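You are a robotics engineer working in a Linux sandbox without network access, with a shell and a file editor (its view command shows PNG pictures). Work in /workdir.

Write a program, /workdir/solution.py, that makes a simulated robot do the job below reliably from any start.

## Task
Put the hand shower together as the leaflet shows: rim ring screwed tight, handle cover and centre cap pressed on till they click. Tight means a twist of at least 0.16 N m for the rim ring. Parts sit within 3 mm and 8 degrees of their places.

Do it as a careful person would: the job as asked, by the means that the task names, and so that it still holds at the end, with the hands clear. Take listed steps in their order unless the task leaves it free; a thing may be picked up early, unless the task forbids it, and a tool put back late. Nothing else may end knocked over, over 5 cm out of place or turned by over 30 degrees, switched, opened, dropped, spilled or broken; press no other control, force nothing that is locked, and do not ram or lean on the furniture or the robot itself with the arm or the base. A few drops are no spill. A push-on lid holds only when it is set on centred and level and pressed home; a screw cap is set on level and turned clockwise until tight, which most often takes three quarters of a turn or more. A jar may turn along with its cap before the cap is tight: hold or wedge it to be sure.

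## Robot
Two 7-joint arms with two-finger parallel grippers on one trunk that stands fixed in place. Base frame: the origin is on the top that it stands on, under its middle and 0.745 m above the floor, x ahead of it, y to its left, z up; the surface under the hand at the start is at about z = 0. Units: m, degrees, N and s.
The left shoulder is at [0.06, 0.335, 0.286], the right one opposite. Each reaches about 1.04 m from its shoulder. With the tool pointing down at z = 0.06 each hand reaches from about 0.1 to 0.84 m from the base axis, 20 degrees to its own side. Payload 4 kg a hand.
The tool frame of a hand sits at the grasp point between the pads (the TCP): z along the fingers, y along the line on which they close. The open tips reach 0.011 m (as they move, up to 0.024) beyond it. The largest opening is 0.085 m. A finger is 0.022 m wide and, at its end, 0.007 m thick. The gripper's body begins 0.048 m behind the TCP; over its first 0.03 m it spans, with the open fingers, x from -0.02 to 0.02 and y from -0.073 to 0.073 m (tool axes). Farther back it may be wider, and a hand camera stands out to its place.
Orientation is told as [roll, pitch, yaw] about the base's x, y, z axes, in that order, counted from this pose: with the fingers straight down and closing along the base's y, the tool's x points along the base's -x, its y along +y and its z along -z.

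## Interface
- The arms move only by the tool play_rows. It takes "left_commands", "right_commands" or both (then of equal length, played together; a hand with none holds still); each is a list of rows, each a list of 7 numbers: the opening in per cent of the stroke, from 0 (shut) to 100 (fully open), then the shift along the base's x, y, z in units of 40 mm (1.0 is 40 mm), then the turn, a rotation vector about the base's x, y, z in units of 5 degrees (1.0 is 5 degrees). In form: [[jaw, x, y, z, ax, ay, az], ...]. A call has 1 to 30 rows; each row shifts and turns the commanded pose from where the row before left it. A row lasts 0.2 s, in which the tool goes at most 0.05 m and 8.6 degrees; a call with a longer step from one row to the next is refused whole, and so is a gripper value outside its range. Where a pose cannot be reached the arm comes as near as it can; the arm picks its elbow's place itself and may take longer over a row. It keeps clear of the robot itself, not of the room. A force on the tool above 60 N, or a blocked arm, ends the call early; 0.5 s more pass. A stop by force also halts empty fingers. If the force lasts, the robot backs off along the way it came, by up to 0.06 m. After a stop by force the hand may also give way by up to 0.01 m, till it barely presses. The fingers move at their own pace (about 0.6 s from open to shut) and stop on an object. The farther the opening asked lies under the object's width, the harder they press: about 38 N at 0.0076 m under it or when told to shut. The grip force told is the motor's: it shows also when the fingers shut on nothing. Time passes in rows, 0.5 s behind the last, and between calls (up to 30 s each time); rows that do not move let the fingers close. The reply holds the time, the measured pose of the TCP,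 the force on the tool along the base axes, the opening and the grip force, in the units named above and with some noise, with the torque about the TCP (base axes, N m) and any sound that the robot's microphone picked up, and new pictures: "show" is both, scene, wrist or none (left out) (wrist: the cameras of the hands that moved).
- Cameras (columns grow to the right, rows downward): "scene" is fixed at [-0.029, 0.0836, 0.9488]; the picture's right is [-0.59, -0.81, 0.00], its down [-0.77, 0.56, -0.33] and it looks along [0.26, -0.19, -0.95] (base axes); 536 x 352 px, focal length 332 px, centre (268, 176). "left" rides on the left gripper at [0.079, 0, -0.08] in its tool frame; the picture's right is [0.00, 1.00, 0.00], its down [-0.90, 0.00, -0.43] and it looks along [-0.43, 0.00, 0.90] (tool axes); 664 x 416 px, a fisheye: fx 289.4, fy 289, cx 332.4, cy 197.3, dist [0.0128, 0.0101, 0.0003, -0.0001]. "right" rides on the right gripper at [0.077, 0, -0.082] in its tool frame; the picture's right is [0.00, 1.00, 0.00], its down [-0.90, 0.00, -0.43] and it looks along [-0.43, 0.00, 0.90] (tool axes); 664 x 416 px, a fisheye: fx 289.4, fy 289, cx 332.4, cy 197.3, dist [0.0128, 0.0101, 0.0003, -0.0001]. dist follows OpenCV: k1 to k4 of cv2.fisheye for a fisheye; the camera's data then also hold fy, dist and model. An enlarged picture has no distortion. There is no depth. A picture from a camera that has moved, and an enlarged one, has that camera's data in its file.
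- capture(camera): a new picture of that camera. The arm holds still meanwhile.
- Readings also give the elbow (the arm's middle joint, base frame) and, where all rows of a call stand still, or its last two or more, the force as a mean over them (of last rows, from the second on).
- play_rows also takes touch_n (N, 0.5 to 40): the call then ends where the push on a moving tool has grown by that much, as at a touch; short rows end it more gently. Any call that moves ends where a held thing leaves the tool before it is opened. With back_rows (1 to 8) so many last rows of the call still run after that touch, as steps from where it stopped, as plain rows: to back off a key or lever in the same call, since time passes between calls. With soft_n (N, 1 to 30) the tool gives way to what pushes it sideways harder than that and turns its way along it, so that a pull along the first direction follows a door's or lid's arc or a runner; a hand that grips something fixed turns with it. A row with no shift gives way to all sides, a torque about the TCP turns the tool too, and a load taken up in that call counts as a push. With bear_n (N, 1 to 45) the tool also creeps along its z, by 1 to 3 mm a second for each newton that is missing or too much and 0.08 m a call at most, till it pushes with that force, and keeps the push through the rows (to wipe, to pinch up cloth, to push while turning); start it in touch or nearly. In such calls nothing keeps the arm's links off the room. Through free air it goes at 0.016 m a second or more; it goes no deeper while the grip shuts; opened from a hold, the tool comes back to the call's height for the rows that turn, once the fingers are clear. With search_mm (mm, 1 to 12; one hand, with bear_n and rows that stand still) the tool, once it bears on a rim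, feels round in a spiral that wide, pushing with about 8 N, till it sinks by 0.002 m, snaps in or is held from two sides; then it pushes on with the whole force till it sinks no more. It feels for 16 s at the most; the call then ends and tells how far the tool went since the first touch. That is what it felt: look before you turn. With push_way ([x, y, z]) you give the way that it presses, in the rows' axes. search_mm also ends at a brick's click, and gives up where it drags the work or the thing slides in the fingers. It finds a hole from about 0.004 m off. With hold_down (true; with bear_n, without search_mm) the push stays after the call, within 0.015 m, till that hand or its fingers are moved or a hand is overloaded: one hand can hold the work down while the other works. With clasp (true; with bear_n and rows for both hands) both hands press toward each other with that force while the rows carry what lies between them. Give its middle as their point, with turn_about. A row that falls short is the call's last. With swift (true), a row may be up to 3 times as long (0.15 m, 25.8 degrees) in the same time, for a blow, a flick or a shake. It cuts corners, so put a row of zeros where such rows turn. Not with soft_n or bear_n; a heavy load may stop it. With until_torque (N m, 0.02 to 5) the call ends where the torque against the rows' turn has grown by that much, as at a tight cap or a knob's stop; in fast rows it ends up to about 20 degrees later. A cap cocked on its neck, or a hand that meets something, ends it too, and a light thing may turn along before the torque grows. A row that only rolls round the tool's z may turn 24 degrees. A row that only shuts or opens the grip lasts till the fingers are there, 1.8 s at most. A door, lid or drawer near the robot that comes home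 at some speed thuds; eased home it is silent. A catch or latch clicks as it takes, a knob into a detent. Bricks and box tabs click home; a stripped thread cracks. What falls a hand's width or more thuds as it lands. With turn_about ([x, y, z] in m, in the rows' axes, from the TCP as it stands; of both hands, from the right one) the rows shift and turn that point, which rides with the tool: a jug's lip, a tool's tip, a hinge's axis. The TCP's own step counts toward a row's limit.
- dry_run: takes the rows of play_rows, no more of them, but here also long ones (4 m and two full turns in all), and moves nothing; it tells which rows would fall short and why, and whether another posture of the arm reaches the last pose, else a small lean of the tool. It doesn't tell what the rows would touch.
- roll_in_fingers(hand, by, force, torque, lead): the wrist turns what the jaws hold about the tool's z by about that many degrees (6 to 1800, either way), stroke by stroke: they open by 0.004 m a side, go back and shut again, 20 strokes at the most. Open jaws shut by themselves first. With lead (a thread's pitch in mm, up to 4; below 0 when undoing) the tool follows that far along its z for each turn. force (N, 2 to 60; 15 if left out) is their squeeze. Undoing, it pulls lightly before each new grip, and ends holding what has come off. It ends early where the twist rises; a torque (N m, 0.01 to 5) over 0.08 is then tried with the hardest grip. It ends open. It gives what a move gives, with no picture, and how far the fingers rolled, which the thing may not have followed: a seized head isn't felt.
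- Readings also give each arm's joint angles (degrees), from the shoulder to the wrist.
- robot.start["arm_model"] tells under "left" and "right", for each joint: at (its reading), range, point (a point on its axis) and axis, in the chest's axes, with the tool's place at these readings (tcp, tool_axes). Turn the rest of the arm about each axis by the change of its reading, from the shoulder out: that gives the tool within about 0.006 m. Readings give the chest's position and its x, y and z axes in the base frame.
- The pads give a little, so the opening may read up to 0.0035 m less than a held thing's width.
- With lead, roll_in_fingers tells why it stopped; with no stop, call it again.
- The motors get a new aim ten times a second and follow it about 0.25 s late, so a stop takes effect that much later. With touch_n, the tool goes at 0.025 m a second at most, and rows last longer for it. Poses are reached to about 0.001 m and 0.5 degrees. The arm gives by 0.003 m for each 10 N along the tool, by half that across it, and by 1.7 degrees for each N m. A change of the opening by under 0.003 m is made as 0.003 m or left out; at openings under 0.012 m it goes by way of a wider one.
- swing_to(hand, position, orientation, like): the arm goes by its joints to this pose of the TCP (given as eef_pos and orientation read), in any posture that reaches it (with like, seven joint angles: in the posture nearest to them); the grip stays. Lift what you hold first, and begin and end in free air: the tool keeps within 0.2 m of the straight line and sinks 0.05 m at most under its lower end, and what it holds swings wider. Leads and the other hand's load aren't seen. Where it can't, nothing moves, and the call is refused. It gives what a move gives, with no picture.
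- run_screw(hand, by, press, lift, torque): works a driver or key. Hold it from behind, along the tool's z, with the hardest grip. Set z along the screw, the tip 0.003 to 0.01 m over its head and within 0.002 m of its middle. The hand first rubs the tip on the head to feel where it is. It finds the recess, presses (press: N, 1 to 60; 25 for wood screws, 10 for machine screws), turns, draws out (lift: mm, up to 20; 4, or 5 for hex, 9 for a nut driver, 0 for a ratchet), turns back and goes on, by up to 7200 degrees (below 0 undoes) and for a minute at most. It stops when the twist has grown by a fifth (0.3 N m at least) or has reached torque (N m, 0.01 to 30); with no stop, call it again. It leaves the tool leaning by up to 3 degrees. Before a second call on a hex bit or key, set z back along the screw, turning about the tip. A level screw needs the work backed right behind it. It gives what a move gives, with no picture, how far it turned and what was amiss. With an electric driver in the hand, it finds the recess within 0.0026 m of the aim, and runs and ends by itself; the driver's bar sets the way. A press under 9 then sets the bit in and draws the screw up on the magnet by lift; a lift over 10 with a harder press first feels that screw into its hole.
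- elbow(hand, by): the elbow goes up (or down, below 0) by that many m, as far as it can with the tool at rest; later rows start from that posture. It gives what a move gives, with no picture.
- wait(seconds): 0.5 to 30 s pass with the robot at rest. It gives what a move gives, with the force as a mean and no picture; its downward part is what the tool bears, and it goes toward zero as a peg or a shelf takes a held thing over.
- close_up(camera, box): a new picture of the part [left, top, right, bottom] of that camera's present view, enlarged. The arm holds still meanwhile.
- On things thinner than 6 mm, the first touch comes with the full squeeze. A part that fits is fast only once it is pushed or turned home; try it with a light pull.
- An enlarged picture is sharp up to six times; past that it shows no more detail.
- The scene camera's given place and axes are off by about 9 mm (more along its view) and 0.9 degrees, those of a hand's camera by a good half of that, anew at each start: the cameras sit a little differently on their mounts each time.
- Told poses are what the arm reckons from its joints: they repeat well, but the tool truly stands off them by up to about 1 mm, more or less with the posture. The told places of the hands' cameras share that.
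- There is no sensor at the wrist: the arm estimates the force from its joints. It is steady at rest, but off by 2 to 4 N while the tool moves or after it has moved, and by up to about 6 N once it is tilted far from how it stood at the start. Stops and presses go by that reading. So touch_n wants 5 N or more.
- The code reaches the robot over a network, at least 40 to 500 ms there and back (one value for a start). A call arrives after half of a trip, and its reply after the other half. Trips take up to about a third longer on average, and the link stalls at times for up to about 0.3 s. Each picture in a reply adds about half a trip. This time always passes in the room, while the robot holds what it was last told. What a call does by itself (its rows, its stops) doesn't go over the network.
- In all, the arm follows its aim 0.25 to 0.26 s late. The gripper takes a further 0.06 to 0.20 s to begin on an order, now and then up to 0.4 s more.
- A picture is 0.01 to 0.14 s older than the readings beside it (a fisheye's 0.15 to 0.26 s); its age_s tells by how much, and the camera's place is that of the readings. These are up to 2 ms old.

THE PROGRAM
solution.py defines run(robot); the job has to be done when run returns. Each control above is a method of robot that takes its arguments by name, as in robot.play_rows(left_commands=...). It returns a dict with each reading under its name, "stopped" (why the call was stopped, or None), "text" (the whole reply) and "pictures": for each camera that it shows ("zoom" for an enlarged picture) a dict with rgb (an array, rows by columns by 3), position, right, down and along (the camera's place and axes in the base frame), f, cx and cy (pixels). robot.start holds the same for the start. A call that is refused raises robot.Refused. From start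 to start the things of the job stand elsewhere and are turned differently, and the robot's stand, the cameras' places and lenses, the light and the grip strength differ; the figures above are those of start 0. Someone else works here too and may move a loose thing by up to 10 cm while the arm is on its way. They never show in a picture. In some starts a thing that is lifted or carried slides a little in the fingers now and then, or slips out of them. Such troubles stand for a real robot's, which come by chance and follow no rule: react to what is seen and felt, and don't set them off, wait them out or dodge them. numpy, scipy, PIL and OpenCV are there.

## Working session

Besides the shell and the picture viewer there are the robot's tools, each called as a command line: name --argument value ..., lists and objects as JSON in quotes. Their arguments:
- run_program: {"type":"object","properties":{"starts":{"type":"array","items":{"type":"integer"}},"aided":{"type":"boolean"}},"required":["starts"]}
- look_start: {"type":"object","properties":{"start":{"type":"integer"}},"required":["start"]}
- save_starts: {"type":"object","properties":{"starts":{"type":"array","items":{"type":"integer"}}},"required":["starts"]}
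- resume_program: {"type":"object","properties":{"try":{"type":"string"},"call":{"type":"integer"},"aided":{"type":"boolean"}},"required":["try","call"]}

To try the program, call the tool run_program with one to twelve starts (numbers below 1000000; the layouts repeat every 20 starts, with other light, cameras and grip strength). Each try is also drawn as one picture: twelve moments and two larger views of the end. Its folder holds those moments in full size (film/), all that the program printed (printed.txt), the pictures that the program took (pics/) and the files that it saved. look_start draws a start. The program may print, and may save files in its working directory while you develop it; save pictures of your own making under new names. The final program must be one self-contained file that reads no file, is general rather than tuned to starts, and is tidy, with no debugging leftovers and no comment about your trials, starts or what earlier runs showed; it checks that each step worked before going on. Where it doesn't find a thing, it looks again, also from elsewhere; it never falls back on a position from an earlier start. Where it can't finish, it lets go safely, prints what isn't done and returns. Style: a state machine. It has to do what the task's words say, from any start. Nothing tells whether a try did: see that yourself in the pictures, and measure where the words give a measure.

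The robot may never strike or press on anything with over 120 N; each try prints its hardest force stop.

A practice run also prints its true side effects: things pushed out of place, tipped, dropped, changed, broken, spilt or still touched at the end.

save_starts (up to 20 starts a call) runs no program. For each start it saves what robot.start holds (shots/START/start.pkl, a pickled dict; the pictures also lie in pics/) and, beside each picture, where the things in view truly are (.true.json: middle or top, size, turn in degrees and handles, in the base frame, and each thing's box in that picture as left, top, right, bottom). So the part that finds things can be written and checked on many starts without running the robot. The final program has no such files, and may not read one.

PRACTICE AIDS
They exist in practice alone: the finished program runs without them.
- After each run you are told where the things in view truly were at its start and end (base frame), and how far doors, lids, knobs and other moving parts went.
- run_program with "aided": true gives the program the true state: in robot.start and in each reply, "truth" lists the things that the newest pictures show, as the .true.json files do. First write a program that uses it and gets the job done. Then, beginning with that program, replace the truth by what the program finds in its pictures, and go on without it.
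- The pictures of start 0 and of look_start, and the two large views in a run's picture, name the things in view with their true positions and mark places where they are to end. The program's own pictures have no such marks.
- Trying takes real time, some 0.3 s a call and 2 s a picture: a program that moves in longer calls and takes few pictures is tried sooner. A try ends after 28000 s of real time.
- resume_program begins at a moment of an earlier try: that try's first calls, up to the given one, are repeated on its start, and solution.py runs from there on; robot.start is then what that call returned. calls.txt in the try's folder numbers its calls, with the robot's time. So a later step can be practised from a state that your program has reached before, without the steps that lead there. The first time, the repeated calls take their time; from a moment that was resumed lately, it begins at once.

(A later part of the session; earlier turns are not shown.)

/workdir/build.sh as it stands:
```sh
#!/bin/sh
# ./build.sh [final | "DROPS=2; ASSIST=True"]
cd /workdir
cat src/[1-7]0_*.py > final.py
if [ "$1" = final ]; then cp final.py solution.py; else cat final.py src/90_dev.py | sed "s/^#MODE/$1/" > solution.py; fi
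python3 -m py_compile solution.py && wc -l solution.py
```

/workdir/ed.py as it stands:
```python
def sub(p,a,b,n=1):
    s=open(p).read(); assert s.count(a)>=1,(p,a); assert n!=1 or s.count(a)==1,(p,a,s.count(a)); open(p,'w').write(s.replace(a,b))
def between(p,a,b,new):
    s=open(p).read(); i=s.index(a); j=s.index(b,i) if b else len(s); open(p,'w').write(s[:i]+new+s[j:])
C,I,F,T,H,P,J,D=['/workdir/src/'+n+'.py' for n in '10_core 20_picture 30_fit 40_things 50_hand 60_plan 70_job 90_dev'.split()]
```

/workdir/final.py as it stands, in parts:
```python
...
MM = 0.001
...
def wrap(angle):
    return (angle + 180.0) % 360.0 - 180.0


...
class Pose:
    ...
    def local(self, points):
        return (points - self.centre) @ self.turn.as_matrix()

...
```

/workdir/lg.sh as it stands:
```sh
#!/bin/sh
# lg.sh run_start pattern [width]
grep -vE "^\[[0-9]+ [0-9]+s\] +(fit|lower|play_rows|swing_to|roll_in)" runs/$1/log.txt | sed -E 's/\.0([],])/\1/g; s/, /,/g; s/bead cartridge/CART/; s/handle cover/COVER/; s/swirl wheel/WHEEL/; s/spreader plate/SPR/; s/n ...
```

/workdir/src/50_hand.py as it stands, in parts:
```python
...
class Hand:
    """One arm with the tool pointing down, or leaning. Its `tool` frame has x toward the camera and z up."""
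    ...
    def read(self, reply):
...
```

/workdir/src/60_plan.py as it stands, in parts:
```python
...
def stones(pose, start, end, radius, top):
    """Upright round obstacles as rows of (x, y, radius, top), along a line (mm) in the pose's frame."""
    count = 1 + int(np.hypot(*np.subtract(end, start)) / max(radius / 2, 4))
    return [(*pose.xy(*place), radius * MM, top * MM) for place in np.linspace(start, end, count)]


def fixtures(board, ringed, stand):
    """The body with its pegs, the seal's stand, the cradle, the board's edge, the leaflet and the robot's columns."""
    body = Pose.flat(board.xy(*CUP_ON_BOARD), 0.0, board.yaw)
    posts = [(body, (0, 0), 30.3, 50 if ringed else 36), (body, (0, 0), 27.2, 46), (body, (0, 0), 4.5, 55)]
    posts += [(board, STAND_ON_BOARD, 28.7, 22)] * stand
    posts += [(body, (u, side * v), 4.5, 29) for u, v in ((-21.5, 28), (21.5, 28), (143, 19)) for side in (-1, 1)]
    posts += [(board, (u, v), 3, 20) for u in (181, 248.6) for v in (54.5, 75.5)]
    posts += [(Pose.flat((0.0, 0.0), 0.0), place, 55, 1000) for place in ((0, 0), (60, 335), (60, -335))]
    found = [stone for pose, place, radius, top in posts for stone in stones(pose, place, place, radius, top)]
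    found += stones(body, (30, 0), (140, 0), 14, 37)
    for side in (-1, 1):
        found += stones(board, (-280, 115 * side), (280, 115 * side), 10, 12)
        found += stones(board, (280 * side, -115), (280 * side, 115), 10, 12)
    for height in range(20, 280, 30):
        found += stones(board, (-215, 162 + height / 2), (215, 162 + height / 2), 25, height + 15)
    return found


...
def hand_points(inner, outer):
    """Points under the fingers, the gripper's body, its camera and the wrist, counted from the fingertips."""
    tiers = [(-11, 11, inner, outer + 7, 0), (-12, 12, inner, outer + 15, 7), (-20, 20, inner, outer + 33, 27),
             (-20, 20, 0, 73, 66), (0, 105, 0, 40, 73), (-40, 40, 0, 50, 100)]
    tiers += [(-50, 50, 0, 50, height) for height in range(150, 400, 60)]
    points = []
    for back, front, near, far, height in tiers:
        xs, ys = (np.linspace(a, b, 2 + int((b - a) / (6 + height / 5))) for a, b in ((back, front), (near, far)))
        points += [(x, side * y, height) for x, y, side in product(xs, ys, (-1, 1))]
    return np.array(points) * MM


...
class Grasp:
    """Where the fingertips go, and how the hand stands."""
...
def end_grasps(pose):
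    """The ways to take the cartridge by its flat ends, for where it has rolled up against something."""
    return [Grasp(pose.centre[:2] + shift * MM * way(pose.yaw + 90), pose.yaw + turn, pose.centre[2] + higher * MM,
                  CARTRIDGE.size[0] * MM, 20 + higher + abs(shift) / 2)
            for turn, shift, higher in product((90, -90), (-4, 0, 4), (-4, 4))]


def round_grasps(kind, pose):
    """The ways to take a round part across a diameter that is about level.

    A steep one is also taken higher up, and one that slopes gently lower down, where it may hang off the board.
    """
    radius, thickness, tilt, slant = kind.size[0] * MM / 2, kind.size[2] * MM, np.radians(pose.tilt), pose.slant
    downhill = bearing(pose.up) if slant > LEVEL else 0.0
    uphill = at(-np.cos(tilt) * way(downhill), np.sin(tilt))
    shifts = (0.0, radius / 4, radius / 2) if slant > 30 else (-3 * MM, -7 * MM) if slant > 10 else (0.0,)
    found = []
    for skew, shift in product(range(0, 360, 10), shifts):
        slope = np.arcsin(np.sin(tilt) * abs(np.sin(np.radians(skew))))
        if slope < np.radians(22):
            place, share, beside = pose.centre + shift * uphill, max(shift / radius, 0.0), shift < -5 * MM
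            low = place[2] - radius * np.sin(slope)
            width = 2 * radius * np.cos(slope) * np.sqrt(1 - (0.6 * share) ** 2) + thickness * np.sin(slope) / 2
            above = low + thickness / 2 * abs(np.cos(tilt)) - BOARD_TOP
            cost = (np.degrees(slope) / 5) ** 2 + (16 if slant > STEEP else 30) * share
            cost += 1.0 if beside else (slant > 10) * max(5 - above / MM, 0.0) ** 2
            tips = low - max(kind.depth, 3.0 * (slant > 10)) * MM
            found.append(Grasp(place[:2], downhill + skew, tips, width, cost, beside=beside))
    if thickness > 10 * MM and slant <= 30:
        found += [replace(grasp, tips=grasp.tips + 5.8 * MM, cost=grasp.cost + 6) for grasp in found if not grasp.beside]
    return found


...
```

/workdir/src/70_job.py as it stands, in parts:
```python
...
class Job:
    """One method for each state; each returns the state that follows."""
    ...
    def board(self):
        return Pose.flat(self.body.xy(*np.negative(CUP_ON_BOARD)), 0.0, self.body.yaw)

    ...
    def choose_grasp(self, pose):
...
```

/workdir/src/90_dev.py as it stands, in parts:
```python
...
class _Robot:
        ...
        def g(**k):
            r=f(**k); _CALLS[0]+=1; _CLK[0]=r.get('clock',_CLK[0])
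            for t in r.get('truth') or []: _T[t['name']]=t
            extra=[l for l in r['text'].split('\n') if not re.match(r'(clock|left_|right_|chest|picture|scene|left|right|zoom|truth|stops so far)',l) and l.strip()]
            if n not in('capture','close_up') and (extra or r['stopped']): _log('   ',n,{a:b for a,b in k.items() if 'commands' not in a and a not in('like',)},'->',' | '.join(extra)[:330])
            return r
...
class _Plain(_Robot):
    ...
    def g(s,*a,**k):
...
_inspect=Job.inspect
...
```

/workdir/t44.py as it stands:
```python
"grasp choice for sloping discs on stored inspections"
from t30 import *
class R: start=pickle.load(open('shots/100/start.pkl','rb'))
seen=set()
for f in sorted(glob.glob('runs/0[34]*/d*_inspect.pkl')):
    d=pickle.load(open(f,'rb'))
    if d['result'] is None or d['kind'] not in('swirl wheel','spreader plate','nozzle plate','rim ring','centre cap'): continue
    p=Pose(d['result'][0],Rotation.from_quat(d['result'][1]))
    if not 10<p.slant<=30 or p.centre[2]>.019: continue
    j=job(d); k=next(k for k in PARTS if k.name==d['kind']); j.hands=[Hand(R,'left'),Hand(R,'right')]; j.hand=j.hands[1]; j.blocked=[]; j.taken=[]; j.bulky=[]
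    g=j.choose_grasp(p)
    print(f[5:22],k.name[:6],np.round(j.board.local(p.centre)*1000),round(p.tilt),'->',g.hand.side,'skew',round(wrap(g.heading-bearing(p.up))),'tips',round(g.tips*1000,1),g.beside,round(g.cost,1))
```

View /workdir/v/a.png

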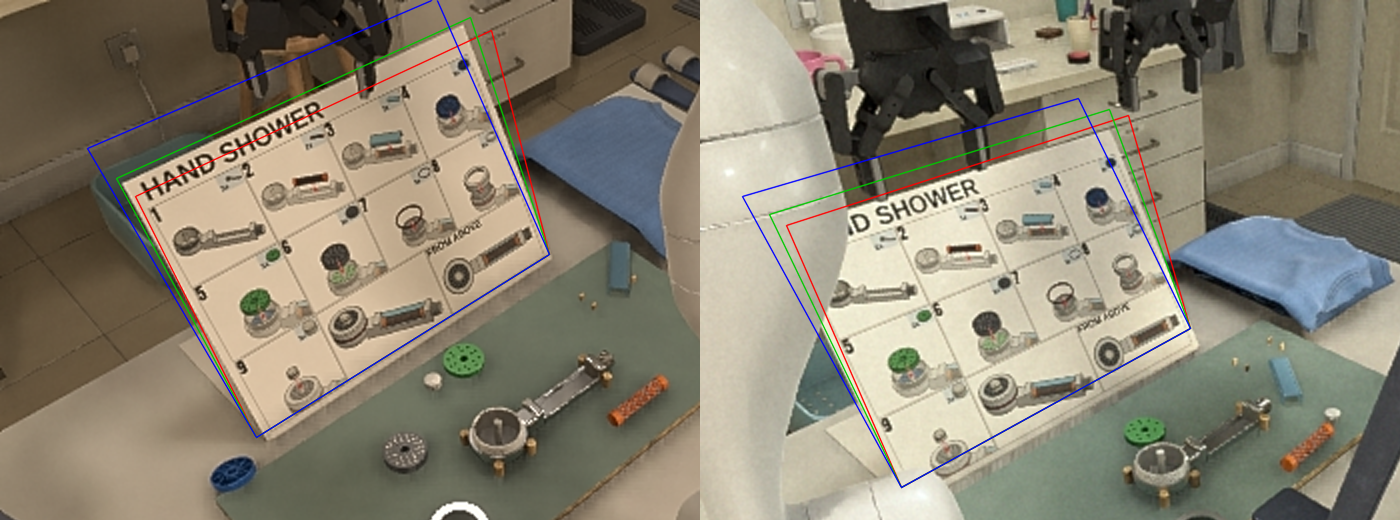

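```bash
cd /workdir && cat > e.py <<'EOF'
from ed import *
sub(P,"""    for height in range(20, 280, 30):
        found += stones(board, (-215, 162 + height / 2), (215, 162 + height / 2), 25, height + 15)
""","""    for top in np.geomspace(13, 280, 13):
        found += stones(board, (-195, 175 + 0.4 * top), (195, 175 + 0.4 * top), 25, top)
""")
sub(P,"""    shifts = (0.0, radius / 4, radius / 2) if slant > 30 else (-3 * MM, -7 * MM) if slant > 10 else (0.0,)
    found = []
    for skew, shift in product(range(0, 360, 10), shifts):
""","""    holds = [(0.0, False)]
    if slant > 30:
        holds += [(radius / 4, False), (radius / 2, False)]
    elif slant > 10:
        holds = [(-3 * MM, False), (-3 * MM, True), (-7 * MM, True)]
    found = []
    for skew, (shift, beside) in product(range(0, 360, 10), holds):
""")
sub(P,"place, share, beside = pose.centre + shift * uphill, max(shift / radius, 0.0), shift < -5 * MM","place, share = pose.centre + shift * uphill, max(shift / radius, 0.0)")
sub(P,"cost += 1.0 if beside else","cost -= shift / (5 * MM) * beside\n            cost += 0.0 if beside else")
sub(P,"""            cost -= shift / (5 * MM) * beside
            cost += 0.0 if beside else""","""            cost += -shift / (5 * MM) if beside else""")
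EOF
python3 e.py && ./build.sh && time python3 t44.py
```

```text
1971 solution.py
033_start40/d014_ swirl  [-221. -130.   13.] 27 -> right skew 0 tips 8.7 False 16.3
033_start42/d026_ swirl  [-298.   92.   13.] 25 -> right skew 0 tips 9.0 False 2.7
033_start42/d052_ spread [-39. 130.  13.] 28 -> left skew -180 tips 8.8 False 8.9
033_start43/d030_ swirl  [-273.  137.   11.] 21 -> right skew 0 tips 5.9 True 3.4
033_start49/d020_ swirl  [-260.  139.   10.] 18 -> right skew 0 tips 6.3 True 9.8
036_start60/d047_ swirl  [-219. -131.   13.] 25 -> right skew 0 tips 7.0 True 13.2
036_start63/d016_ swirl  [-273.  139.   11.] 20 -> right skew 0 tips 6.5 True 2.5
036_start69/d016_ swirl  [-259.  140.   10.] 19 -> left skew 170 tips 3.7 True 12.3
037_start63/d023_ swirl  [-273.  137.   11.] 21 -> right skew 129 tips 7.4 False 1.9
037_start63/d026_ swirl  [-273.  138.   11.] 21 -> right skew 127 tips 7.4 False 1.8
042_start124/d015 swirl  [-289.  127.   13.] 28 -> right skew 0 tips 8.3 True 1.5
042_start129/d015 swirl  [-260.  140.   10.] 19 -> left skew 170 tips 3.9 True 12.7
042_start129/d018 swirl  [-259.  140.   11.] 19 -> left skew 170 tips 4.0 True 11.8
042_start132/d018 swirl  [   2. -135.   12.] 22 -> left skew -180 tips 6.0 True 8.3
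042_start132/d022 swirl  [   1. -135.   11.] 22 -> left skew -180 tips 5.3 True 8.5
042_start135/d015 swirl  [-262.  129.   14.] 28 -> left skew -180 tips 9.7 False 6.9
042_start135/d018 swirl  [-262.  129.   14.] 28 -> left skew -180 tips 9.5 False 7.1
real	0m4.122s
user	0m2.949s
sys	0m1.171s
```

```bash
cd /workdir && cat > e.py <<'EOF'
from ed import *
sub(P,"""        found += stones(board, (-195, 175 + 0.4 * top), (195, 175 + 0.4 * top), 25, top)
""","""        end = min(180 + top / 2, 215)
        found += stones(board, (-end, 175 + 0.4 * top), (end, 175 + 0.4 * top), 25, top)
""")
EOF
python3 e.py && ./build.sh && time python3 t44.py; cat > t49.py <<'EOF'
"grasp choice for all stored inspections, old build against new"
import importlib.util,sys,glob,pickle,numpy as np
from scipy.spatial.transform import Rotation
def load(d):
    src=''.join(open(f).read() for f in sorted(glob.glob(d+'/[1-7]0_*.py'))); m=type(sys)(d); sys.modules[d]=m; exec(compile(src,d,'exec'),m.__dict__); return m
A,B=load('src_044'),load('src')
class R: start=pickle.load(open('shots/100/start.pkl','rb'))
def choice(M,d):
    P=lambda v:M.Pose(v[0],Rotation.from_quat(v[1]))
    j=M.Job.__new__(M.Job); j.body=P(d['body']); j.todo=[q for q in M.PARTS if q.name in d['todo']]
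    k=next(k for k in M.PARTS if k.name==d['kind']); j.todo=[k]+[q for q in j.todo if q is not k]
    j.lying={q:P(v) for q in M.PARTS for n,v in d['lying'].items() if n==q.name and q is not k}
    j.hands=[M.Hand(R,'left'),M.Hand(R,'right')]; j.hand=j.hands[1]; j.blocked=[]; j.taken=[]; j.bulky=[]
    p=P(d['result']); u=j.board.local(p.centre)*1000
    if u[1]<70: return None
    try: g=j.choose_grasp(p)
    except M.Trouble: return None
    return np.round(u).tolist(),round(p.tilt),g.hand.side,round(M.wrap(g.heading-j.body.yaw)),round(g.tips*1000,1),round(g.cost,1)
for f in sorted(glob.glob('runs/0[34]*/d*_inspect.pkl')):
    d=pickle.load(open(f,'rb'))
    if d['result'] is None: continue
    a=choice(A,d)
    if a is None: continue
    b=choice(B,d)
    if a[2:5]!=b[2:5]: print(f[5:22],d['kind'][:8],a,'=>',b[2:])
EOF
python3 t49.py
```

```text
1972 solution.py
033_start40/d014_ swirl  [-221. -130.   13.] 27 -> right skew 0 tips 8.7 False 16.3
033_start42/d026_ swirl  [-298.   92.   13.] 25 -> right skew 0 tips 9.0 False 2.7
033_start42/d052_ spread [-39. 130.  13.] 28 -> left skew -180 tips 8.8 False 8.9
033_start43/d030_ swirl  [-273.  137.   11.] 21 -> left skew -180 tips 7.3 True 8.7
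033_start49/d020_ swirl  [-260.  139.   10.] 18 -> left skew 170 tips 3.7 True 13.8
036_start60/d047_ swirl  [-219. -131.   13.] 25 -> right skew 0 tips 7.0 True 13.2
036_start63/d016_ swirl  [-273.  139.   11.] 20 -> left skew -180 tips 6.5 True 7.3
036_start69/d016_ swirl  [-259.  140.   10.] 19 -> left skew 170 tips 3.7 True 12.3
037_start63/d023_ swirl  [-273.  137.   11.] 21 -> right skew 129 tips 7.4 False 1.9
037_start63/d026_ swirl  [-273.  138.   11.] 21 -> right skew 127 tips 7.4 False 1.8
042_start124/d015 swirl  [-289.  127.   13.] 28 -> right skew 0 tips 8.3 True 1.5
042_start129/d015 swirl  [-260.  140.   10.] 19 -> left skew 170 tips 3.9 True 12.7
042_start129/d018 swirl  [-259.  140.   11.] 19 -> left skew 170 tips 4.0 True 11.8
042_start132/d018 swirl  [   2. -135.   12.] 22 -> left skew -180 tips 6.0 True 8.3
042_start132/d022 swirl  [   1. -135.   11.] 22 -> left skew -180 tips 5.3 True 8.5
042_start135/d015 swirl  [-262.  129.   14.] 28 -> left skew -180 tips 9.7 False 6.9
042_start135/d018 swirl  [-262.  129.   14.] 28 -> left skew -180 tips 9.5 False 7.1
033_start42/d055_ spreader ([34.0, 78.0, 16.0], 0, 'right', 155, np.float64(14.8), np.float64(1.4)) => ('right', 135, np.float64(14.8), np.float64(1.3))
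033_start43/d030_ swirl wh ([-273.0, 137.0, 11.0], 21, 'left', -100, np.float64(5.9), np.float64(18.6)) => ('left', -90, np.float64(7.3), np.float64(8.7))
033_start47/d044_ nozzle p ([-141.0, 95.0, 27.0], 29, 'right', 154, np.float64(22.6), np.float64(6.7)) => ('right', 154, np.float64(20.6), np.float64(3.3))
033_start49/d020_ swirl wh ([-260.0, 139.0, 10.0], 18, 'left', -108, np.float64(3.8), np.float64(38.3)) => ('left', -98, np.float64(3.7), np.float64(13.8))
033_start53/d019_ bead car ([-109.0, 135.0, 8.0], 0, 'right', -90, np.float64(12.5), np.float64(32.3)) => ('right', -90, np.float64(4.5), np.float64(27.4))
033_start53/d025_ bead car ([-108.0, 135.0, 8.0], 0, 'right', -90, np.float64(12.5), np.float64(32.5)) => ('right', -90, np.float64(4.5), np.float64(27.3))
036_start63/d016_ swirl wh ([-273.0, 139.0, 11.0], 20, 'left', -99, np.float64(5.1), np.float64(26.2)) => ('left', -89, np.float64(6.5), np.float64(7.3))
036_start69/d016_ swirl wh ([-259.0, 140.0, 10.0], 19, 'left', -109, np.float64(3.7), np.float64(39.9)) => ('left', -99, np.float64(3.7), np.float64(12.3))
037_start60/d036_ rim ring ([-58.0, 71.0, 19.0], 180, 'right', 180, np.float64(18.1), np.float64(1.4)) => ('right', 160, np.float64(18.1), np.float64(1.2))
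037_start60/d039_ rim ring ([-58.0, 71.0, 19.0], 180, 'right', 180, np.float64(18.1), np.float64(1.4)) => ('right', 160, np.float64(18.1), np.float64(1.2))
037_start60/d061_ rim ring ([-5.0, 70.0, 19.0], 180, 'right', -140, np.float64(18.1), np.float64(3.2)) => ('right', 160, np.float64(18.1), np.float64(3.1))
037_start60/d073_ rim ring ([13.0, 79.0, 19.0], 180, 'right', -170, np.float64(18.1), np.float64(1.8)) => ('right', 160, np.float64(18.1), np.float64(1.3))
037_start63/d023_ swirl wh ([-273.0, 137.0, 11.0], 21, 'left', -100, np.float64(5.9), np.float64(18.6)) => ('left', -90, np.float64(7.3), np.float64(8.5))
037_start63/d026_ swirl wh ([-273.0, 138.0, 11.0], 21, 'left', -100, np.float64(5.9), np.float64(19.0)) => ('left', -90, np.float64(7.3), np.float64(8.0))
037_start63/d029_ swirl wh ([21.0, 90.0, 16.0], 179, 'right', -25, np.float64(17.4), np.float64(5.2)) => ('right', 15, np.float64(17.6), np.float64(3.2))
037_start63/d033_ swirl wh ([21.0, 90.0, 16.0], 179, 'right', -25, np.float64(17.3), np.float64(5.2)) => ('right', 15, np.float64(17.5), np.float64(3.2))
037_start63/d037_ swirl wh ([20.0, 89.0, 17.0], 179, 'right', -25, np.float64(17.5), np.float64(5.3)) => ('right', 15, np.float64(17.7), np.float64(3.2))
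037_start63/d040_ swirl wh ([48.0, 74.0, 16.0], 0, 'right', 145, np.float64(14.8), np.float64(1.4)) => ('right', 125, np.float64(14.8), np.float64(1.3))
037_start63/d047_ spreader ([13.0, 95.0, 20.0], 11, 'right', -38, np.float64(15.9), np.float64(3.2)) => ('right', 152, np.float64(16.7), np.float64(1.3))
037_start63/d054_ spreader ([-44.0, 86.0, 16.0], 0, 'right', 155, np.float64(14.8), np.float64(1.2)) => ('right', 145, np.float64(14.8), np.float64(1.1))
037_start63/d071_ nozzle p ([-13.0, 105.0, 60.0], 73, 'right', 90, np.float64(67.9), np.float64(21.6)) => ('right', 90, np.float64(62.4), np.float64(5.5))
037_start63/d081_ nozzle p ([15.0, 90.0, 22.0], 13, 'right', 160, np.float64(17.9), np.float64(1.7)) => ('right', 150, np.float64(18.8), np.float64(1.3))
037_start63/d085_ nozzle p ([-50.0, 76.0, 18.0], 0, 'right', 145, np.float64(15.0), np.float64(1.1)) => ('right', 135, np.float64(15.0), np.float64(1.1))
037_start63/d088_ nozzle p ([-51.0, 78.0, 18.0], 0, 'right', 155, np.float64(15.0), np.float64(1.2)) => ('right', 135, np.float64(15.0), np.float64(1.1))
037_start63/d109_ rim ring ([-214.0, 75.0, 19.0], 180, 'right', 175, np.float64(18.1), np.float64(2.0)) => ('right', 125, np.float64(18.1), np.float64(1.0))
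037_start63/d112_ rim ring ([-214.0, 75.0, 19.0], 180, 'right', 175, np.float64(18.1), np.float64(2.0)) => ('right', 125, np.float64(18.1), np.float64(1.0))
037_start63/d132_ rim ring ([-225.0, 72.0, 19.0], 180, 'right', 125, np.float64(18.1), np.float64(1.0)) => ('right', 135, np.float64(18.1), np.float64(1.0))
037_start71/d042_ nozzle p ([10.0, 100.0, 18.0], 0, 'right', -45, np.float64(15.0), np.float64(4.0)) => ('right', 175, np.float64(15.0), np.float64(1.7))
037_start71/d048_ nozzle p ([9.0, 98.0, 18.0], 0, 'right', -45, np.float64(15.0), np.float64(2.9)) => ('right', 155, np.float64(15.0), np.float64(1.3))
037_start71/d054_ nozzle p ([-65.0, 75.0, 18.0], 0, 'right', 145, np.float64(15.0), np.float64(1.1)) => ('right', 135, np.float64(15.0), np.float64(1.1))
037_start71/d062_ nozzle p ([-20.0, 87.0, 18.0], 180, 'right', -15, np.float64(17.6), np.float64(5.1)) => ('right', 165, np.float64(17.6), np.float64(3.2))
037_start71/d065_ nozzle p ([-20.0, 88.0, 18.0], 180, 'right', -15, np.float64(17.6), np.float64(5.1)) => ('right', 165, np.float64(17.6), np.float64(3.2))
042_start129/d015 swirl wh ([-260.0, 140.0, 10.0], 19, 'left', -110, np.float64(3.9), np.float64(37.0)) => ('left', -100, np.float64(3.9), np.float64(12.7))
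042_start129/d018 swirl wh ([-259.0, 140.0, 11.0], 19, 'left', -109, np.float64(4.0), np.float64(37.0)) => ('left', -99, np.float64(4.0), np.float64(11.8))
043_start101/d015 nozzle p ([-138.0, 80.0, 18.0], 0, 'right', 154, np.float64(15.0), np.float64(1.0)) => ('right', 144, np.float64(15.0), np.float64(1.0))
043_start101/d018 nozzle p ([-138.0, 81.0, 18.0], 0, 'right', 154, np.float64(15.0), np.float64(1.0)) => ('right', 144, np.float64(15.0), np.float64(1.0))
043_start102/d021 rim ring ([-60.0, 76.0, 18.0], 0, 'right', 145, np.float64(15.5), np.float64(1.1)) => ('right', 135, np.float64(15.5), np.float64(1.1))
043_start102/d023 centre c ([129.0, 74.0, 18.0], 0, 'right', 145, np.float64(15.0), np.float64(1.6)) => ('right', 125, np.float64(15.0), np.float64(1.5))
043_start112/d052 handle c ([316.0, 175.0, 30.0], 10, 'right', 91, np.float64(26.4), np.float64(17.8)) => ('right', 91, np.float64(25.9), np.float64(17.3))
real	0m3.705s
user	0m2.798s
sys	0m1.048s
```

```bash
cd /workdir && cat > e.py <<'EOF'
from ed import *
sub(P,"""        end = min(180 + top / 2, 215)
        found += stones(board, (-end, 175 + 0.4 * top), (end, 175 + 0.4 * top), 25, top)
""","""        u, v = min(180 + top / 2, 215), 175 + top / 3
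        found += stones(board, (-u, v), (u, v), 25, top)
""")
sub(P,"""(-20, 20, inner, outer + 33, 27),
             (-20, 20, 0, 73, 66), (0, 105, 0, 40, 73), (-40, 40, 0, 50, 100)]""","""(-15, 15, inner, outer + 33, 27),
             (-20, 20, inner, outer + 33, 38), (-20, 20, 0, 73, 66), (0, 105, 0, 40, 73), (-40, 40, 0, 50, 100)]""")
EOF
python3 e.py && ./build.sh && python3 t49.py | sed 's/np.float64//g' | grep -v ^037
```

```text
1972 solution.py
033_start42/d055_ spreader ([34.0, 78.0, 16.0], 0, 'right', 155, (14.8), (1.4)) => ('right', 145, (14.8), (1.3))
033_start43/d030_ swirl wh ([-273.0, 137.0, 11.0], 21, 'left', -100, (5.9), (18.6)) => ('left', -90, (7.3), (8.7))
033_start47/d044_ nozzle p ([-141.0, 95.0, 27.0], 29, 'right', 154, (22.6), (6.7)) => ('right', 154, (20.6), (4.2))
033_start49/d020_ swirl wh ([-260.0, 139.0, 10.0], 18, 'left', -108, (3.8), (38.3)) => ('left', -88, (6.3), (12.4))
033_start53/d019_ bead car ([-109.0, 135.0, 8.0], 0, 'right', -90, (12.5), (32.3)) => ('right', -90, (4.5), (27.4))
033_start53/d025_ bead car ([-108.0, 135.0, 8.0], 0, 'right', -90, (12.5), (32.5)) => ('right', -90, (4.5), (27.3))
033_start56/d075_ swirl wh ([-32.0, 72.0, 16.0], 0, 'right', -140, (14.8), (1.2)) => ('right', -150, (14.8), (1.1))
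036_start63/d016_ swirl wh ([-273.0, 139.0, 11.0], 20, 'left', -99, (5.1), (26.2)) => ('left', -89, (6.5), (8.2))
036_start69/d016_ swirl wh ([-259.0, 140.0, 10.0], 19, 'left', -109, (3.7), (39.9)) => ('left', -99, (3.7), (12.3))
042_start129/d015 swirl wh ([-260.0, 140.0, 10.0], 19, 'left', -110, (3.9), (37.0)) => ('left', -90, (6.5), (12.2))
042_start129/d018 swirl wh ([-259.0, 140.0, 11.0], 19, 'left', -109, (4.0), (37.0)) => ('left', -99, (4.0), (11.8))
043_start101/d015 nozzle p ([-138.0, 80.0, 18.0], 0, 'right', 154, (15.0), (1.0)) => ('right', 144, (15.0), (1.0))
043_start101/d018 nozzle p ([-138.0, 81.0, 18.0], 0, 'right', 154, (15.0), (1.0)) => ('right', 144, (15.0), (1.0))
043_start102/d023 centre c ([129.0, 74.0, 18.0], 0, 'right', 145, (15.0), (1.6)) => ('right', 135, (15.0), (1.5))
043_start112/d052 handle c ([316.0, 175.0, 30.0], 10, 'right', 91, (26.4), (17.8)) => ('right', 91, (25.9), (17.3))
```

```bash
cd /workdir && cat > e.py <<'EOF'
from ed import *
sub(P,"20 + higher + abs(shift) / 2","22 + (higher + abs(shift)) / 2")
EOF
python3 e.py && ./build.sh && python3 t49.py | sed 's/np.float64//g' | grep bead
```

```text
1972 solution.py
```

run_program --starts '[149,163,157,160,162,164,169,183]' --aided true

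```text
start 149: the program ran to its end; ended at 672 s after 306 calls; force stops 0; side effects: none; picture: runs/049_start149/film.png
truly, at the start (base frame, m): bead cartridge middle [0.389, -0.279, 0.021], turned -45.0 degrees; swirl wheel middle [0.282, 0.141, 0.011], turned 1.0 degrees; spreader plate middle [0.443, -0.084, 0.016], turned -46.0 degrees; nozzle plate middle [0.312, -0.035, 0.018], turned -156.0 degrees; rim seal middle [0.177, -0.014, 0.022], turned -45.0 degrees; handle cover middle [0.599, -0.261, 0.019], turned 177.0 degrees; rim ring middle [0.22, -0.1, 0.019], turned -152.0 degrees; centre cap middle [0.409, -0.052, 0.018], turned 60.0 degrees; hand shower leaflet middle [0.546, 0.038, 0.133], turned -45.0 degrees; shower body middle [0.376, -0.178, 0.033], turned -45.0 degrees; hand shower board middle [0.368, -0.141, 0.015], turned -45.0 degrees
truly, at the end (base frame, m): bead cartridge middle [0.397, -0.198, 0.025], turned -44.0 degrees; swirl wheel middle [0.328, -0.131, 0.022], turned 96.0 degrees; spreader plate middle [0.328, -0.13, 0.03], turned -132.0 degrees; nozzle plate middle [0.328, -0.13, 0.04], turned -167.0 degrees; rim seal middle [0.328, -0.13, 0.034], turned -120.0 degrees; handle cover middle [0.396, -0.198, 0.03], turned 135.0 degrees; rim ring middle [0.328, -0.13, 0.043], turned -110.0 degrees; centre cap middle [0.328, -0.13, 0.053], turned 1.0 degrees
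The hand shower is assembled.

start 163: the program ran to its end; ended at 717 s after 331 calls; force stops 0; side effects: none; picture: runs/049_start163/film.png
truly, at the start (base frame, m): bead cartridge middle [0.456, -0.432, 0.021], turned 21.0 degrees; swirl wheel middle [0.237, 0.114, 0.011], turned -48.0 degrees; spreader plate middle [0.286, -0.03, 0.016], turned -96.0 degrees; nozzle plate middle [0.206, -0.214, 0.018], turned 78.0 degrees; rim seal middle [0.141, -0.049, 0.022], turned -45.0 degrees; handle cover middle [0.352, -0.117, 0.019], turned 103.0 degrees; rim ring middle [0.48, -0.23, 0.019], turned -66.0 degrees; centre cap middle [0.52, -0.286, 0.018], turned -15.0 degrees; hand shower leaflet middle [0.52, -0.006, 0.133], turned -46.0 degrees; shower body middle [0.341, -0.214, 0.033], turned -45.0 degrees; hand shower board middle [0.332, -0.177, 0.015], turned -45.0 degrees; blue pyjama top middle [0.759, -0.315, 0.039], its own corners (two of the hem, then the upper outer ends) [[0.743, -0.503, 0.002], [0.946, -0.298, 0.002], [0.824, -0.281, 0.047], [0.723, -0.375, 0.047]], the middle of its top edge [0.831, -0.385, 0.047], 43% lying open; folded pyjama top middle [0.768, -0.324, 0.01], turned -46.0 degrees
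truly, at the end (base frame, m): bead cartridge middle [0.362, -0.234, 0.024], turned -44.0 degrees; swirl wheel middle [0.293, -0.167, 0.022], turned 27.0 degrees; spreader plate middle [0.293, -0.167, 0.03], turned -111.0 degrees; nozzle plate middle [0.293, -0.167, 0.04], turned 174.0 degrees; rim seal middle [0.294, -0.167, 0.034], turned -32.0 degrees; handle cover middle [0.362, -0.234, 0.03], turned 135.0 degrees; rim ring middle [0.294, -0.167, 0.043], turned -154.0 degrees; centre cap middle [0.294, -0.167, 0.053], turned 84.0 degrees
centre cap: the fingers did not close on it
centre cap: it is not where it was seen
The hand shower is assembled.

start 157: the program ran to its end; ended at 626 s after 330 calls; force stops 0; side effects: none; picture: runs/049_start157/film.png
truly, at the start (base frame, m): bead cartridge middle [0.544, -0.347, 0.02], turned 160.0 degrees; swirl wheel middle [0.128, 0.045, 0.012], turned -103.0 degrees; spreader plate middle [0.361, -0.052, 0.016], turned 158.0 degrees; nozzle plate middle [0.315, 0.003, 0.018], turned -45.0 degrees; rim seal middle [0.177, -0.014, 0.022], turned -45.0 degrees; handle cover middle [0.303, -0.226, 0.019], turned 87.0 degrees; rim ring middle [0.406, -0.351, 0.019], turned -85.0 degrees; centre cap middle [0.472, -0.195, 0.018], turned -165.0 degrees; hand shower leaflet middle [0.524, 0.044, 0.133], turned -45.0 degrees; shower body middle [0.376, -0.178, 0.033], turned -45.0 degrees; hand shower board middle [0.368, -0.141, 0.015], turned -45.0 degrees
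truly, at the end (base frame, m): bead cartridge middle [0.396, -0.197, 0.025], turned 136.0 degrees; swirl wheel middle [0.329, -0.13, 0.022], turned 81.0 degrees; spreader plate middle [0.329, -0.13, 0.03], turned -142.0 degrees; nozzle plate middle [0.329, -0.13, 0.04], turned -131.0 degrees; rim seal middle [0.329, -0.13, 0.034], turned -127.0 degrees; handle cover middle [0.397, -0.198, 0.03], turned 135.0 degrees; rim ring middle [0.329, -0.13, 0.043], turned -31.0 degrees; centre cap middle [0.329, -0.13, 0.053], turned -87.0 degrees
spreader plate: it is not where it was seen
The hand shower is assembled.

start 160: the program ran to its end; ended at 723 s after 347 calls; force stops 0; side effects: none; picture: runs/049_start160/film.png
truly, at the start (base frame, m): bead cartridge middle [0.158, -0.166, 0.02], turned 94.0 degrees; swirl wheel middle [0.133, 0.158, 0.015], turned -165.0 degrees; spreader plate middle [0.313, -0.067, 0.016], turned -22.0 degrees; nozzle plate middle [0.146, 0.093, 0.018], turned 9.0 degrees; rim seal middle [0.215, 0.165, 0.022], turned -90.0 degrees; handle cover middle [0.26, -0.25, 0.019], turned 142.0 degrees; rim ring middle [0.151, 0.008, 0.019], turned -88.0 degrees; centre cap middle [0.174, -0.232, 0.018], turned 179.0 degrees; hand shower leaflet middle [0.506, -0.041, 0.133], turned -90.0 degrees; hand shower board middle [0.26, -0.06, 0.015], turned -90.0 degrees; shower body middle [0.24, -0.092, 0.033], turned -90.0 degrees; blue pyjama top middle [0.464, -0.46, 0.039], its own corners (two of the hem, then the upper outer ends) [[0.32, -0.581, 0.002], [0.608, -0.58, 0.002], [0.534, -0.481, 0.047], [0.396, -0.476, 0.047]], the middle of its top edge [0.465, -0.56, 0.047], 43% lying open; folded pyjama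 top middle [0.458, -0.467, 0.031], turned -89.0 degrees; folded pyjama top middle [0.464, -0.472, 0.01], turned -91.0 degrees
truly, at the end (base frame, m): bead cartridge middle [0.24, -0.121, 0.025], turned 91.0 degrees; swirl wheel middle [0.241, -0.025, 0.022], turned -138.0 degrees; spreader plate middle [0.241, -0.024, 0.03], turned 93.0 degrees; nozzle plate middle [0.241, -0.025, 0.04], turned -58.0 degrees; rim seal middle [0.241, -0.025, 0.034], turned -71.0 degrees; handle cover middle [0.241, -0.121, 0.03], turned 90.0 degrees; rim ring middle [0.241, -0.025, 0.043], turned -141.0 degrees; centre cap middle [0.241, -0.025, 0.053], turned -89.0 degrees; blue pyjama top middle [0.464, -0.46, 0.039], its own corners (two of the hem, then the upper outer ends) [[0.32, -0.581, 0.002], [0.608, -0.58, 0.002], [0.534, -0.481, 0.047], [0.396, -0.476, 0.047]], the middle of its top edge [0.465, -0.56, 0.047], 43% lying open; folded pyjama top middle [0.464, -0.472, 0.01], turned -91.0 degrees
swirl wheel: the fingers did not close on it
rim seal: it slipped out of the fingers
The hand shower is assembled.

start 162: the program ran to its end; ended at 699 s after 346 calls; force stops 0; side effects: none; picture: runs/049_start162/film.png
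truly, at the start (base frame, m): bead cartridge middle [0.326, -0.339, 0.02], turned 37.0 degrees; swirl wheel middle [0.187, 0.099, 0.013], turned 145.0 degrees; spreader plate middle [0.163, -0.175, 0.016], turned 135.0 degrees; nozzle plate middle [0.251, -0.052, 0.018], turned 100.0 degrees; rim seal middle [0.141, -0.05, 0.022], turned -45.0 degrees; handle cover middle [0.426, -0.355, 0.019], turned 41.0 degrees; rim ring middle [0.344, -0.081, 0.019], turned 121.0 degrees; centre cap middle [0.476, -0.217, 0.018], turned 155.0 degrees; hand shower leaflet middle [0.522, -0.013, 0.133], turned -46.0 degrees; shower body middle [0.341, -0.214, 0.033], turned -45.0 degrees; hand shower board middle [0.332, -0.177, 0.015], turned -45.0 degrees
truly, at the end (base frame, m): bead cartridge middle [0.361, -0.235, 0.025], turned -45.0 degrees; swirl wheel middle [0.294, -0.167, 0.022], turned -32.0 degrees; spreader plate middle [0.294, -0.167, 0.03], turned -152.0 degrees; nozzle plate middle [0.294, -0.167, 0.04], turned 94.0 degrees; rim seal middle [0.293, -0.167, 0.034], turned -37.0 degrees; handle cover middle [0.362, -0.234, 0.03], turned -45.0 degrees; rim ring middle [0.293, -0.167, 0.043], turned 58.0 degrees; centre cap middle [0.293, -0.167, 0.053], turned 75.0 degrees
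The hand shower is assembled.

start 164: the program ran to its end; ended at 728 s after 381 calls; force stops 0; side effects: none; picture: runs/049_start164/film.png
truly, at the start (base frame, m): bead cartridge middle [0.433, -0.344, 0.021], turned -52.0 degrees; swirl wheel middle [0.253, 0.153, 0.014], turned -97.0 degrees; spreader plate middle [0.27, -0.091, 0.016], turned 27.0 degrees; nozzle plate middle [0.299, 0.009, 0.018], turned -67.0 degrees; rim seal middle [0.177, -0.014, 0.022], turned -45.0 degrees; handle cover middle [0.57, -0.272, 0.019], turned 126.0 degrees; rim ring middle [0.33, -0.254, 0.019], turned 75.0 degrees; centre cap middle [0.395, -0.107, 0.018], turned 7.0 degrees; hand shower leaflet middle [0.55, 0.041, 0.133], turned -45.0 degrees; shower body middle [0.376, -0.178, 0.033], turned -45.0 degrees; hand shower board middle [0.368, -0.141, 0.015], turned -45.0 degrees
truly, at the end (base frame, m): bead cartridge middle [0.398, -0.2, 0.025], turned -45.0 degrees; swirl wheel middle [0.329, -0.131, 0.022], turned -116.0 degrees; spreader plate middle [0.329, -0.131, 0.03], turned 64.0 degrees; nozzle plate middle [0.33, -0.131, 0.04], turned -93.0 degrees; rim seal middle [0.329, -0.131, 0.034], turned -65.0 degrees; handle cover middle [0.397, -0.199, 0.03], turned 135.0 degrees; rim ring middle [0.329, -0.131, 0.043], turned 124.0 degrees; centre cap middle [0.329, -0.131, 0.053], turned -8.0 degrees
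swirl wheel: it slipped out of the fingers
swirl wheel: it found no way there; nothing moved
The hand shower is assembled.

start 169: the program ran to its end; ended at 592 s after 327 calls; force stops 0; side effects: none; picture: runs/049_start169/film.png
truly, at the start (base frame, m): bead cartridge middle [0.389, -0.279, 0.021], turned -45.0 degrees; swirl wheel middle [0.282, 0.141, 0.011], turned 1.0 degrees; spreader plate middle [0.443, -0.083, 0.016], turned -46.0 degrees; nozzle plate middle [0.312, -0.035, 0.018], turned -156.0 degrees; rim seal middle [0.177, -0.014, 0.022], turned -45.0 degrees; handle cover middle [0.599, -0.261, 0.019], turned 178.0 degrees; rim ring middle [0.22, -0.1, 0.019], turned -152.0 degrees; centre cap middle [0.409, -0.052, 0.018], turned 61.0 degrees; hand shower leaflet middle [0.546, 0.038, 0.133], turned -45.0 degrees; shower body middle [0.376, -0.178, 0.033], turned -45.0 degrees; hand shower board middle [0.368, -0.141, 0.015], turned -45.0 degrees
truly, at the end (base frame, m): bead cartridge middle [0.397, -0.199, 0.025], turned -45.0 degrees; swirl wheel middle [0.328, -0.132, 0.022], turned 108.0 degrees; spreader plate middle [0.328, -0.132, 0.03], turned -132.0 degrees; nozzle plate middle [0.328, -0.132, 0.04], turned -165.0 degrees; rim seal middle [0.328, -0.132, 0.034], turned -116.0 degrees; handle cover middle [0.397, -0.199, 0.03], turned 135.0 degrees; rim ring middle [0.328, -0.131, 0.043], turned -112.0 degrees; centre cap middle [0.328, -0.131, 0.053], turned 1.0 degrees
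The hand shower is assembled.

start 183: the program ran to its end; ended at 655 s after 345 calls; force stops 0; side effects: none; picture: runs/049_start183/film.png
truly, at the start (base frame, m): bead cartridge middle [0.456, -0.432, 0.021], turned 20.0 degrees; swirl wheel middle [0.237, 0.114, 0.011], turned -48.0 degrees; spreader plate middle [0.286, -0.03, 0.016], turned -96.0 degrees; nozzle plate middle [0.206, -0.214, 0.018], turned 78.0 degrees; rim seal middle [0.141, -0.05, 0.022], turned -45.0 degrees; handle cover middle [0.352, -0.117, 0.019], turned 103.0 degrees; rim ring middle [0.48, -0.23, 0.019], turned -66.0 degrees; centre cap middle [0.52, -0.286, 0.018], turned -15.0 degrees; hand shower leaflet middle [0.52, -0.006, 0.133], turned -46.0 degrees; shower body middle [0.341, -0.214, 0.033], turned -45.0 degrees; hand shower board middle [0.332, -0.177, 0.015], turned -45.0 degrees
truly, at the end (base frame, m): bead cartridge middle [0.361, -0.233, 0.025], turned -45.0 degrees; swirl wheel middle [0.292, -0.167, 0.022], turned 26.0 degrees; spreader plate middle [0.292, -0.166, 0.03], turned -112.0 degrees; nozzle plate middle [0.293, -0.167, 0.04], turned 169.0 degrees; rim seal middle [0.293, -0.167, 0.034], turned -34.0 degrees; handle cover middle [0.361, -0.234, 0.03], turned 135.0 degrees; rim ring middle [0.293, -0.166, 0.043], turned -153.0 degrees; centre cap middle [0.293, -0.166, 0.053], turned 98.0 degrees
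The hand shower is assembled.
```

```bash
cd /workdir; ./lg.sh 049_start164 "WHEEL" 230 | head -30; echo; ./lg.sh 049_start160 "WHEEL" 230 | head -20; grep -n "swing_to" runs/049_start164/calls.txt | cut -c1-260
```

```text
[98 181s]   INSPECT d015 WHEEL ok views 2 got [252.7,152.6,13.9] 28 true [252,153,14] 28 body [-257,145]
[98 181s] approach WHEEL -> PICK | r [280.1,95.2,115.4] hd 50 gap 85.3 grasp right hd 81 tips 9.5 cost 0.7 TRUE [252,153,14] tilt 28 yaw -98.0
[108 208s] pick WHEEL -> SET_ASIDE | r [252.8,154.3,105.4] hd 81 gap 44.7 held [-1.9,-0,-17.3] tilt 28.2 yaw -83.3 TRUE [253,153,89] tilt 30 yaw -100.0
[111 212s] set_aside WHEEL -> !! it slipped out of the fingers | r [244.4,72.7,65.4] hd 60 gap 18.8  TRUE [254,82,16] tilt 180 yaw 59.0
[114 216s] recover WHEEL -> APPROACH | r [244.8,72.2,104.8] hd 60 gap 9.9  TRUE [254,82,16] tilt 180 yaw 59.0
[114 216s] approach WHEEL -> SURVEY | r [244.8,72.2,104.8] hd 60 gap 9.9 grasp right hd 81 tips 9.5 cost 0.7 TRUE [254,82,16] tilt 180 yaw 59.0
[116 218s] survey WHEEL -> APPROACH | r [346.4,-163.2,310] hd 44 gap 84.7 {'swirl ': [254,84],'spread': [269,-89],'nozzle': [298,11],'rim se': [176,-12],'rim ri': [328,-254],'centre': [394,-107]} TRUE [254,82,16] tilt 180 yaw 59.0
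[116 218s]   SURVEY d018 WHEEL ok got [254,84] yaw 0 true [254,82,16] tilt 180 yaw 59.0
[120 226s]   INSPECT d019 WHEEL ok views 2 got [253.9,81.8,16.2] 179 true [254,82,16] 180 body [-205,96]
[120 226s] approach WHEEL -> APPROACH | r [254.6,83.6,115.5] hd 100 gap 84.7 grasp left hd 220 tips 17.4 cost 8.8 TRUE [254,82,16] tilt 180 yaw 59.0
[122 246s] approach WHEEL -> !! it found no way there; nothing moved | l [265.4,580.2,360.2] hd 50 gap 85.3 grasp left hd 220 tips 17.4 cost 8.8 TRUE [254,82,16] tilt 180 yaw 59.0
[124 248s] recover WHEEL -> APPROACH | l [265.7,580,360.1] hd 50 gap 85.3  TRUE [254,82,16] tilt 180 yaw 59.0
[129 258s]   INSPECT d022 WHEEL ok views 2 got [254.3,82.3,16.7] 178 true [254,82,16] 180 body [-205,96]
[129 258s] approach WHEEL -> PICK | l [301.9,56.3,114.8] hd -140 gap 85.3 grasp left hd 220 tips 17.6 cost 3.8 TRUE [254,82,16] tilt 180 yaw 59.0
[136 279s] pick WHEEL -> SET_ASIDE | l [250.8,79.4,105.1] hd -140 gap 46.4 held [5.4,-0,-20.8] tilt 155.0 yaw 137.9 TRUE [254,82,83] tilt 180 yaw 59.0
[143 298s] set_aside WHEEL -> APPROACH | l [458,-126.1,104.9] hd -45 gap 57.1  TRUE [469,-151,35] tilt 90 yaw 47.0
[147 301s]   INSPECT d025 WHEEL ok views 2 got [469.5,-151.1,35.2] 90 true [469,-151,35] 90 body [112,86]
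[147 301s] approach WHEEL -> APPROACH | l [412.3,-149.5,115] hd -50 gap 85.3 grasp left hd -43 tips 32.2 cost 0.0 TRUE [469,-151,35] tilt 90 yaw 47.0
[151 316s]   INSPECT d028 WHEEL ok views 2 got [469.3,-151.4,35.4] 90 true [469,-151,35] 90 body [112,86]
[151 316s] approach WHEEL -> PICK | l [421.4,-174.2,115.3] hd -43 gap 85.3 grasp left hd -43 tips 32.4 cost 0.0 TRUE [469,-151,35] tilt 90 yaw 47.0
[158 338s] pick WHEEL -> SET_ASIDE | l [469.4,-151.1,112.2] hd -43 gap 45.2 held [0.2,0,-18.6] tilt 90.0 yaw 90.0 TRUE [469,-151,93] tilt 90 yaw 46.0
[165 352s] set_aside WHEEL -> APPROACH | l [463.9,-132.2,104.8] hd -45 gap 56.0  TRUE [474,-142,16] tilt 0 yaw -42.0
[167 353s]   INSPECT d031 WHEEL ok views 1 got [474.2,-141.7,16] 0 true [474,-142,16] 0 body [109,96]
[167 353s] approach WHEEL -> PICK | l [474.1,-143.4,104.6] hd -50 gap 85.3 grasp left hd 310 tips 14.8 cost 0.0 TRUE [474,-142,16] tilt 0 yaw -42.0
[177 367s] pick WHEEL -> ALIGN | l [473.7,-141.3,104.8] hd -50 gap 46.1 held [0.6,-0,-21.1] tilt 0.0 yaw 0.0 TRUE [474,-141,84] tilt 0 yaw -42.0
[179 370s] find_seat WHEEL -> None | l [365.2,-71.4,105.5] hd -120 gap 46.1 seat [330.6,-131,22] TRUE [365,-72,84] tilt 0 yaw -112.0
[180 370s] measure_held WHEEL -> True | l [365.2,-71.4,105.5] hd -120 gap 46.1 held [-0.3,0.7,-21.9] tilt 0.1 yaw 0.0 TRUE [365,-72,84] tilt 0 yaw -112.0
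[190 384s] insert WHEEL -> CHECK | l [328.7,-130.3,105.2] hd -120 gap 56.0  TRUE [329,-131,22] tilt 0 yaw -115.0
[197 396s] feel_top WHEEL -> 0.0 | l [330.5,-131.5,50.1] hd -105 gap 11.9  TRUE [329,-131,22] tilt 0 yaw -115.0
[198 397s] check WHEEL -> APPROACH | l [330.7,-131.2,104.9] hd -105 gap 12.5  TRUE [329,-131,22] tilt 0 yaw -115.0

[102 206s] calibrate WHEEL -> None | r [243.5,-24.9,90.1] hd 145 gap 85.1 mount [-1.6,-3,14.7] [0.17,-0.08,-0.05] TRUE [133,158,15] tilt 32 yaw -165.0
[106 215s]   INSPECT d015 WHEEL ok views 2 got [132.7,158.6,14.5] 32 true [133,158,15] 32 body [-183,-108]
[106 215s] approach WHEEL -> PICK | r [177.2,113,116] hd 60 gap 85.1 grasp right hd 0 tips 17.7 cost 16.1 TRUE [133,158,15] tilt 32 yaw -165.0
[115 245s] pick WHEEL -> !! the fingers did not close on it | r [143.3,160.4,44.1] hd 0 gap 53.1  TRUE [126,159,12] tilt 23 yaw -159.0
[118 250s] recover WHEEL -> APPROACH | r [142.7,158.2,101.4] hd 0 gap 63.3  TRUE [126,159,12] tilt 23 yaw -159.0
[122 255s]   INSPECT d018 WHEEL ok views 2 got [125.7,159.9,11.7] 23 true [126,159,12] 23 body [-184,-115]
[122 255s] approach WHEEL -> PICK | r [132.7,156.6,115.1] hd 29 gap 85.1 grasp right hd 360 tips 6.0 cost 5.3 TRUE [126,159,12] tilt 23 yaw -159.0
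[132 285s] pick WHEEL -> SET_ASIDE | r [119.4,159.8,104.8] hd -0 gap 46.0 held [6.3,0,-15.5] tilt 22.7 yaw 2.9 TRUE [126,159,90] tilt 23 yaw -159.0
[138 298s] set_aside WHEEL -> APPROACH | r [214,50.1,105.6] hd 75 gap 56.8  TRUE [216,60,16] tilt 0 yaw -84.0
[140 299s]   INSPECT d021 WHEEL ok views 1 got [216.3,60.3,16] 0 true [216,60,16] 0 body [-85,-25]
[140 299s] approach WHEEL -> PICK | r [216.2,58.1,105.4] hd 70 gap 85.1 grasp right hd 70 tips 14.8 cost 0.0 TRUE [216,60,16] tilt 0 yaw -84.0
[147 312s] pick WHEEL -> ALIGN | r [216.2,59.9,105.2] hd 70 gap 45.5 held [0.4,0,-21.2] tilt 0.0 yaw 0.0 TRUE [217,59,84] tilt 0 yaw -84.0
[149 315s] find_seat WHEEL -> None | r [173.1,-45.8,105.2] hd 15 gap 45.3 seat [240.8,-25.1,22] TRUE [173,-46,84] tilt 0 yaw -134.0
[150 315s] measure_held WHEEL -> True | r [173.1,-45.8,105.2] hd 15 gap 45.3 held [0.4,0.6,-21.5] tilt 0.3 yaw -0.0 TRUE [173,-46,84] tilt 0 yaw -134.0
[159 330s] insert WHEEL -> CHECK | r [240.6,-25.8,104.3] hd 15 gap 55.2  TRUE [241,-26,22] tilt 0 yaw -137.0
[166 343s] feel_top WHEEL -> 0.3 | r [240.2,-25.1,50.4] hd 15 gap 12.9  TRUE [240,-26,22] tilt 0 yaw -137.0
[167 344s] check WHEEL -> APPROACH | r [240.9,-25.2,105.5] hd 15 gap 12.9  TRUE [240,-26,22] tilt 0 yaw -137.0
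4:4 10.4 s swing_to
5:5 21.8 s swing_to
19:19 58.4 s swing_to
20:20 62.4 s swing_to
122:122 245.8 s swing_to
125:125 253.0 s swing_to
380:380 728.2 s swing_to
```

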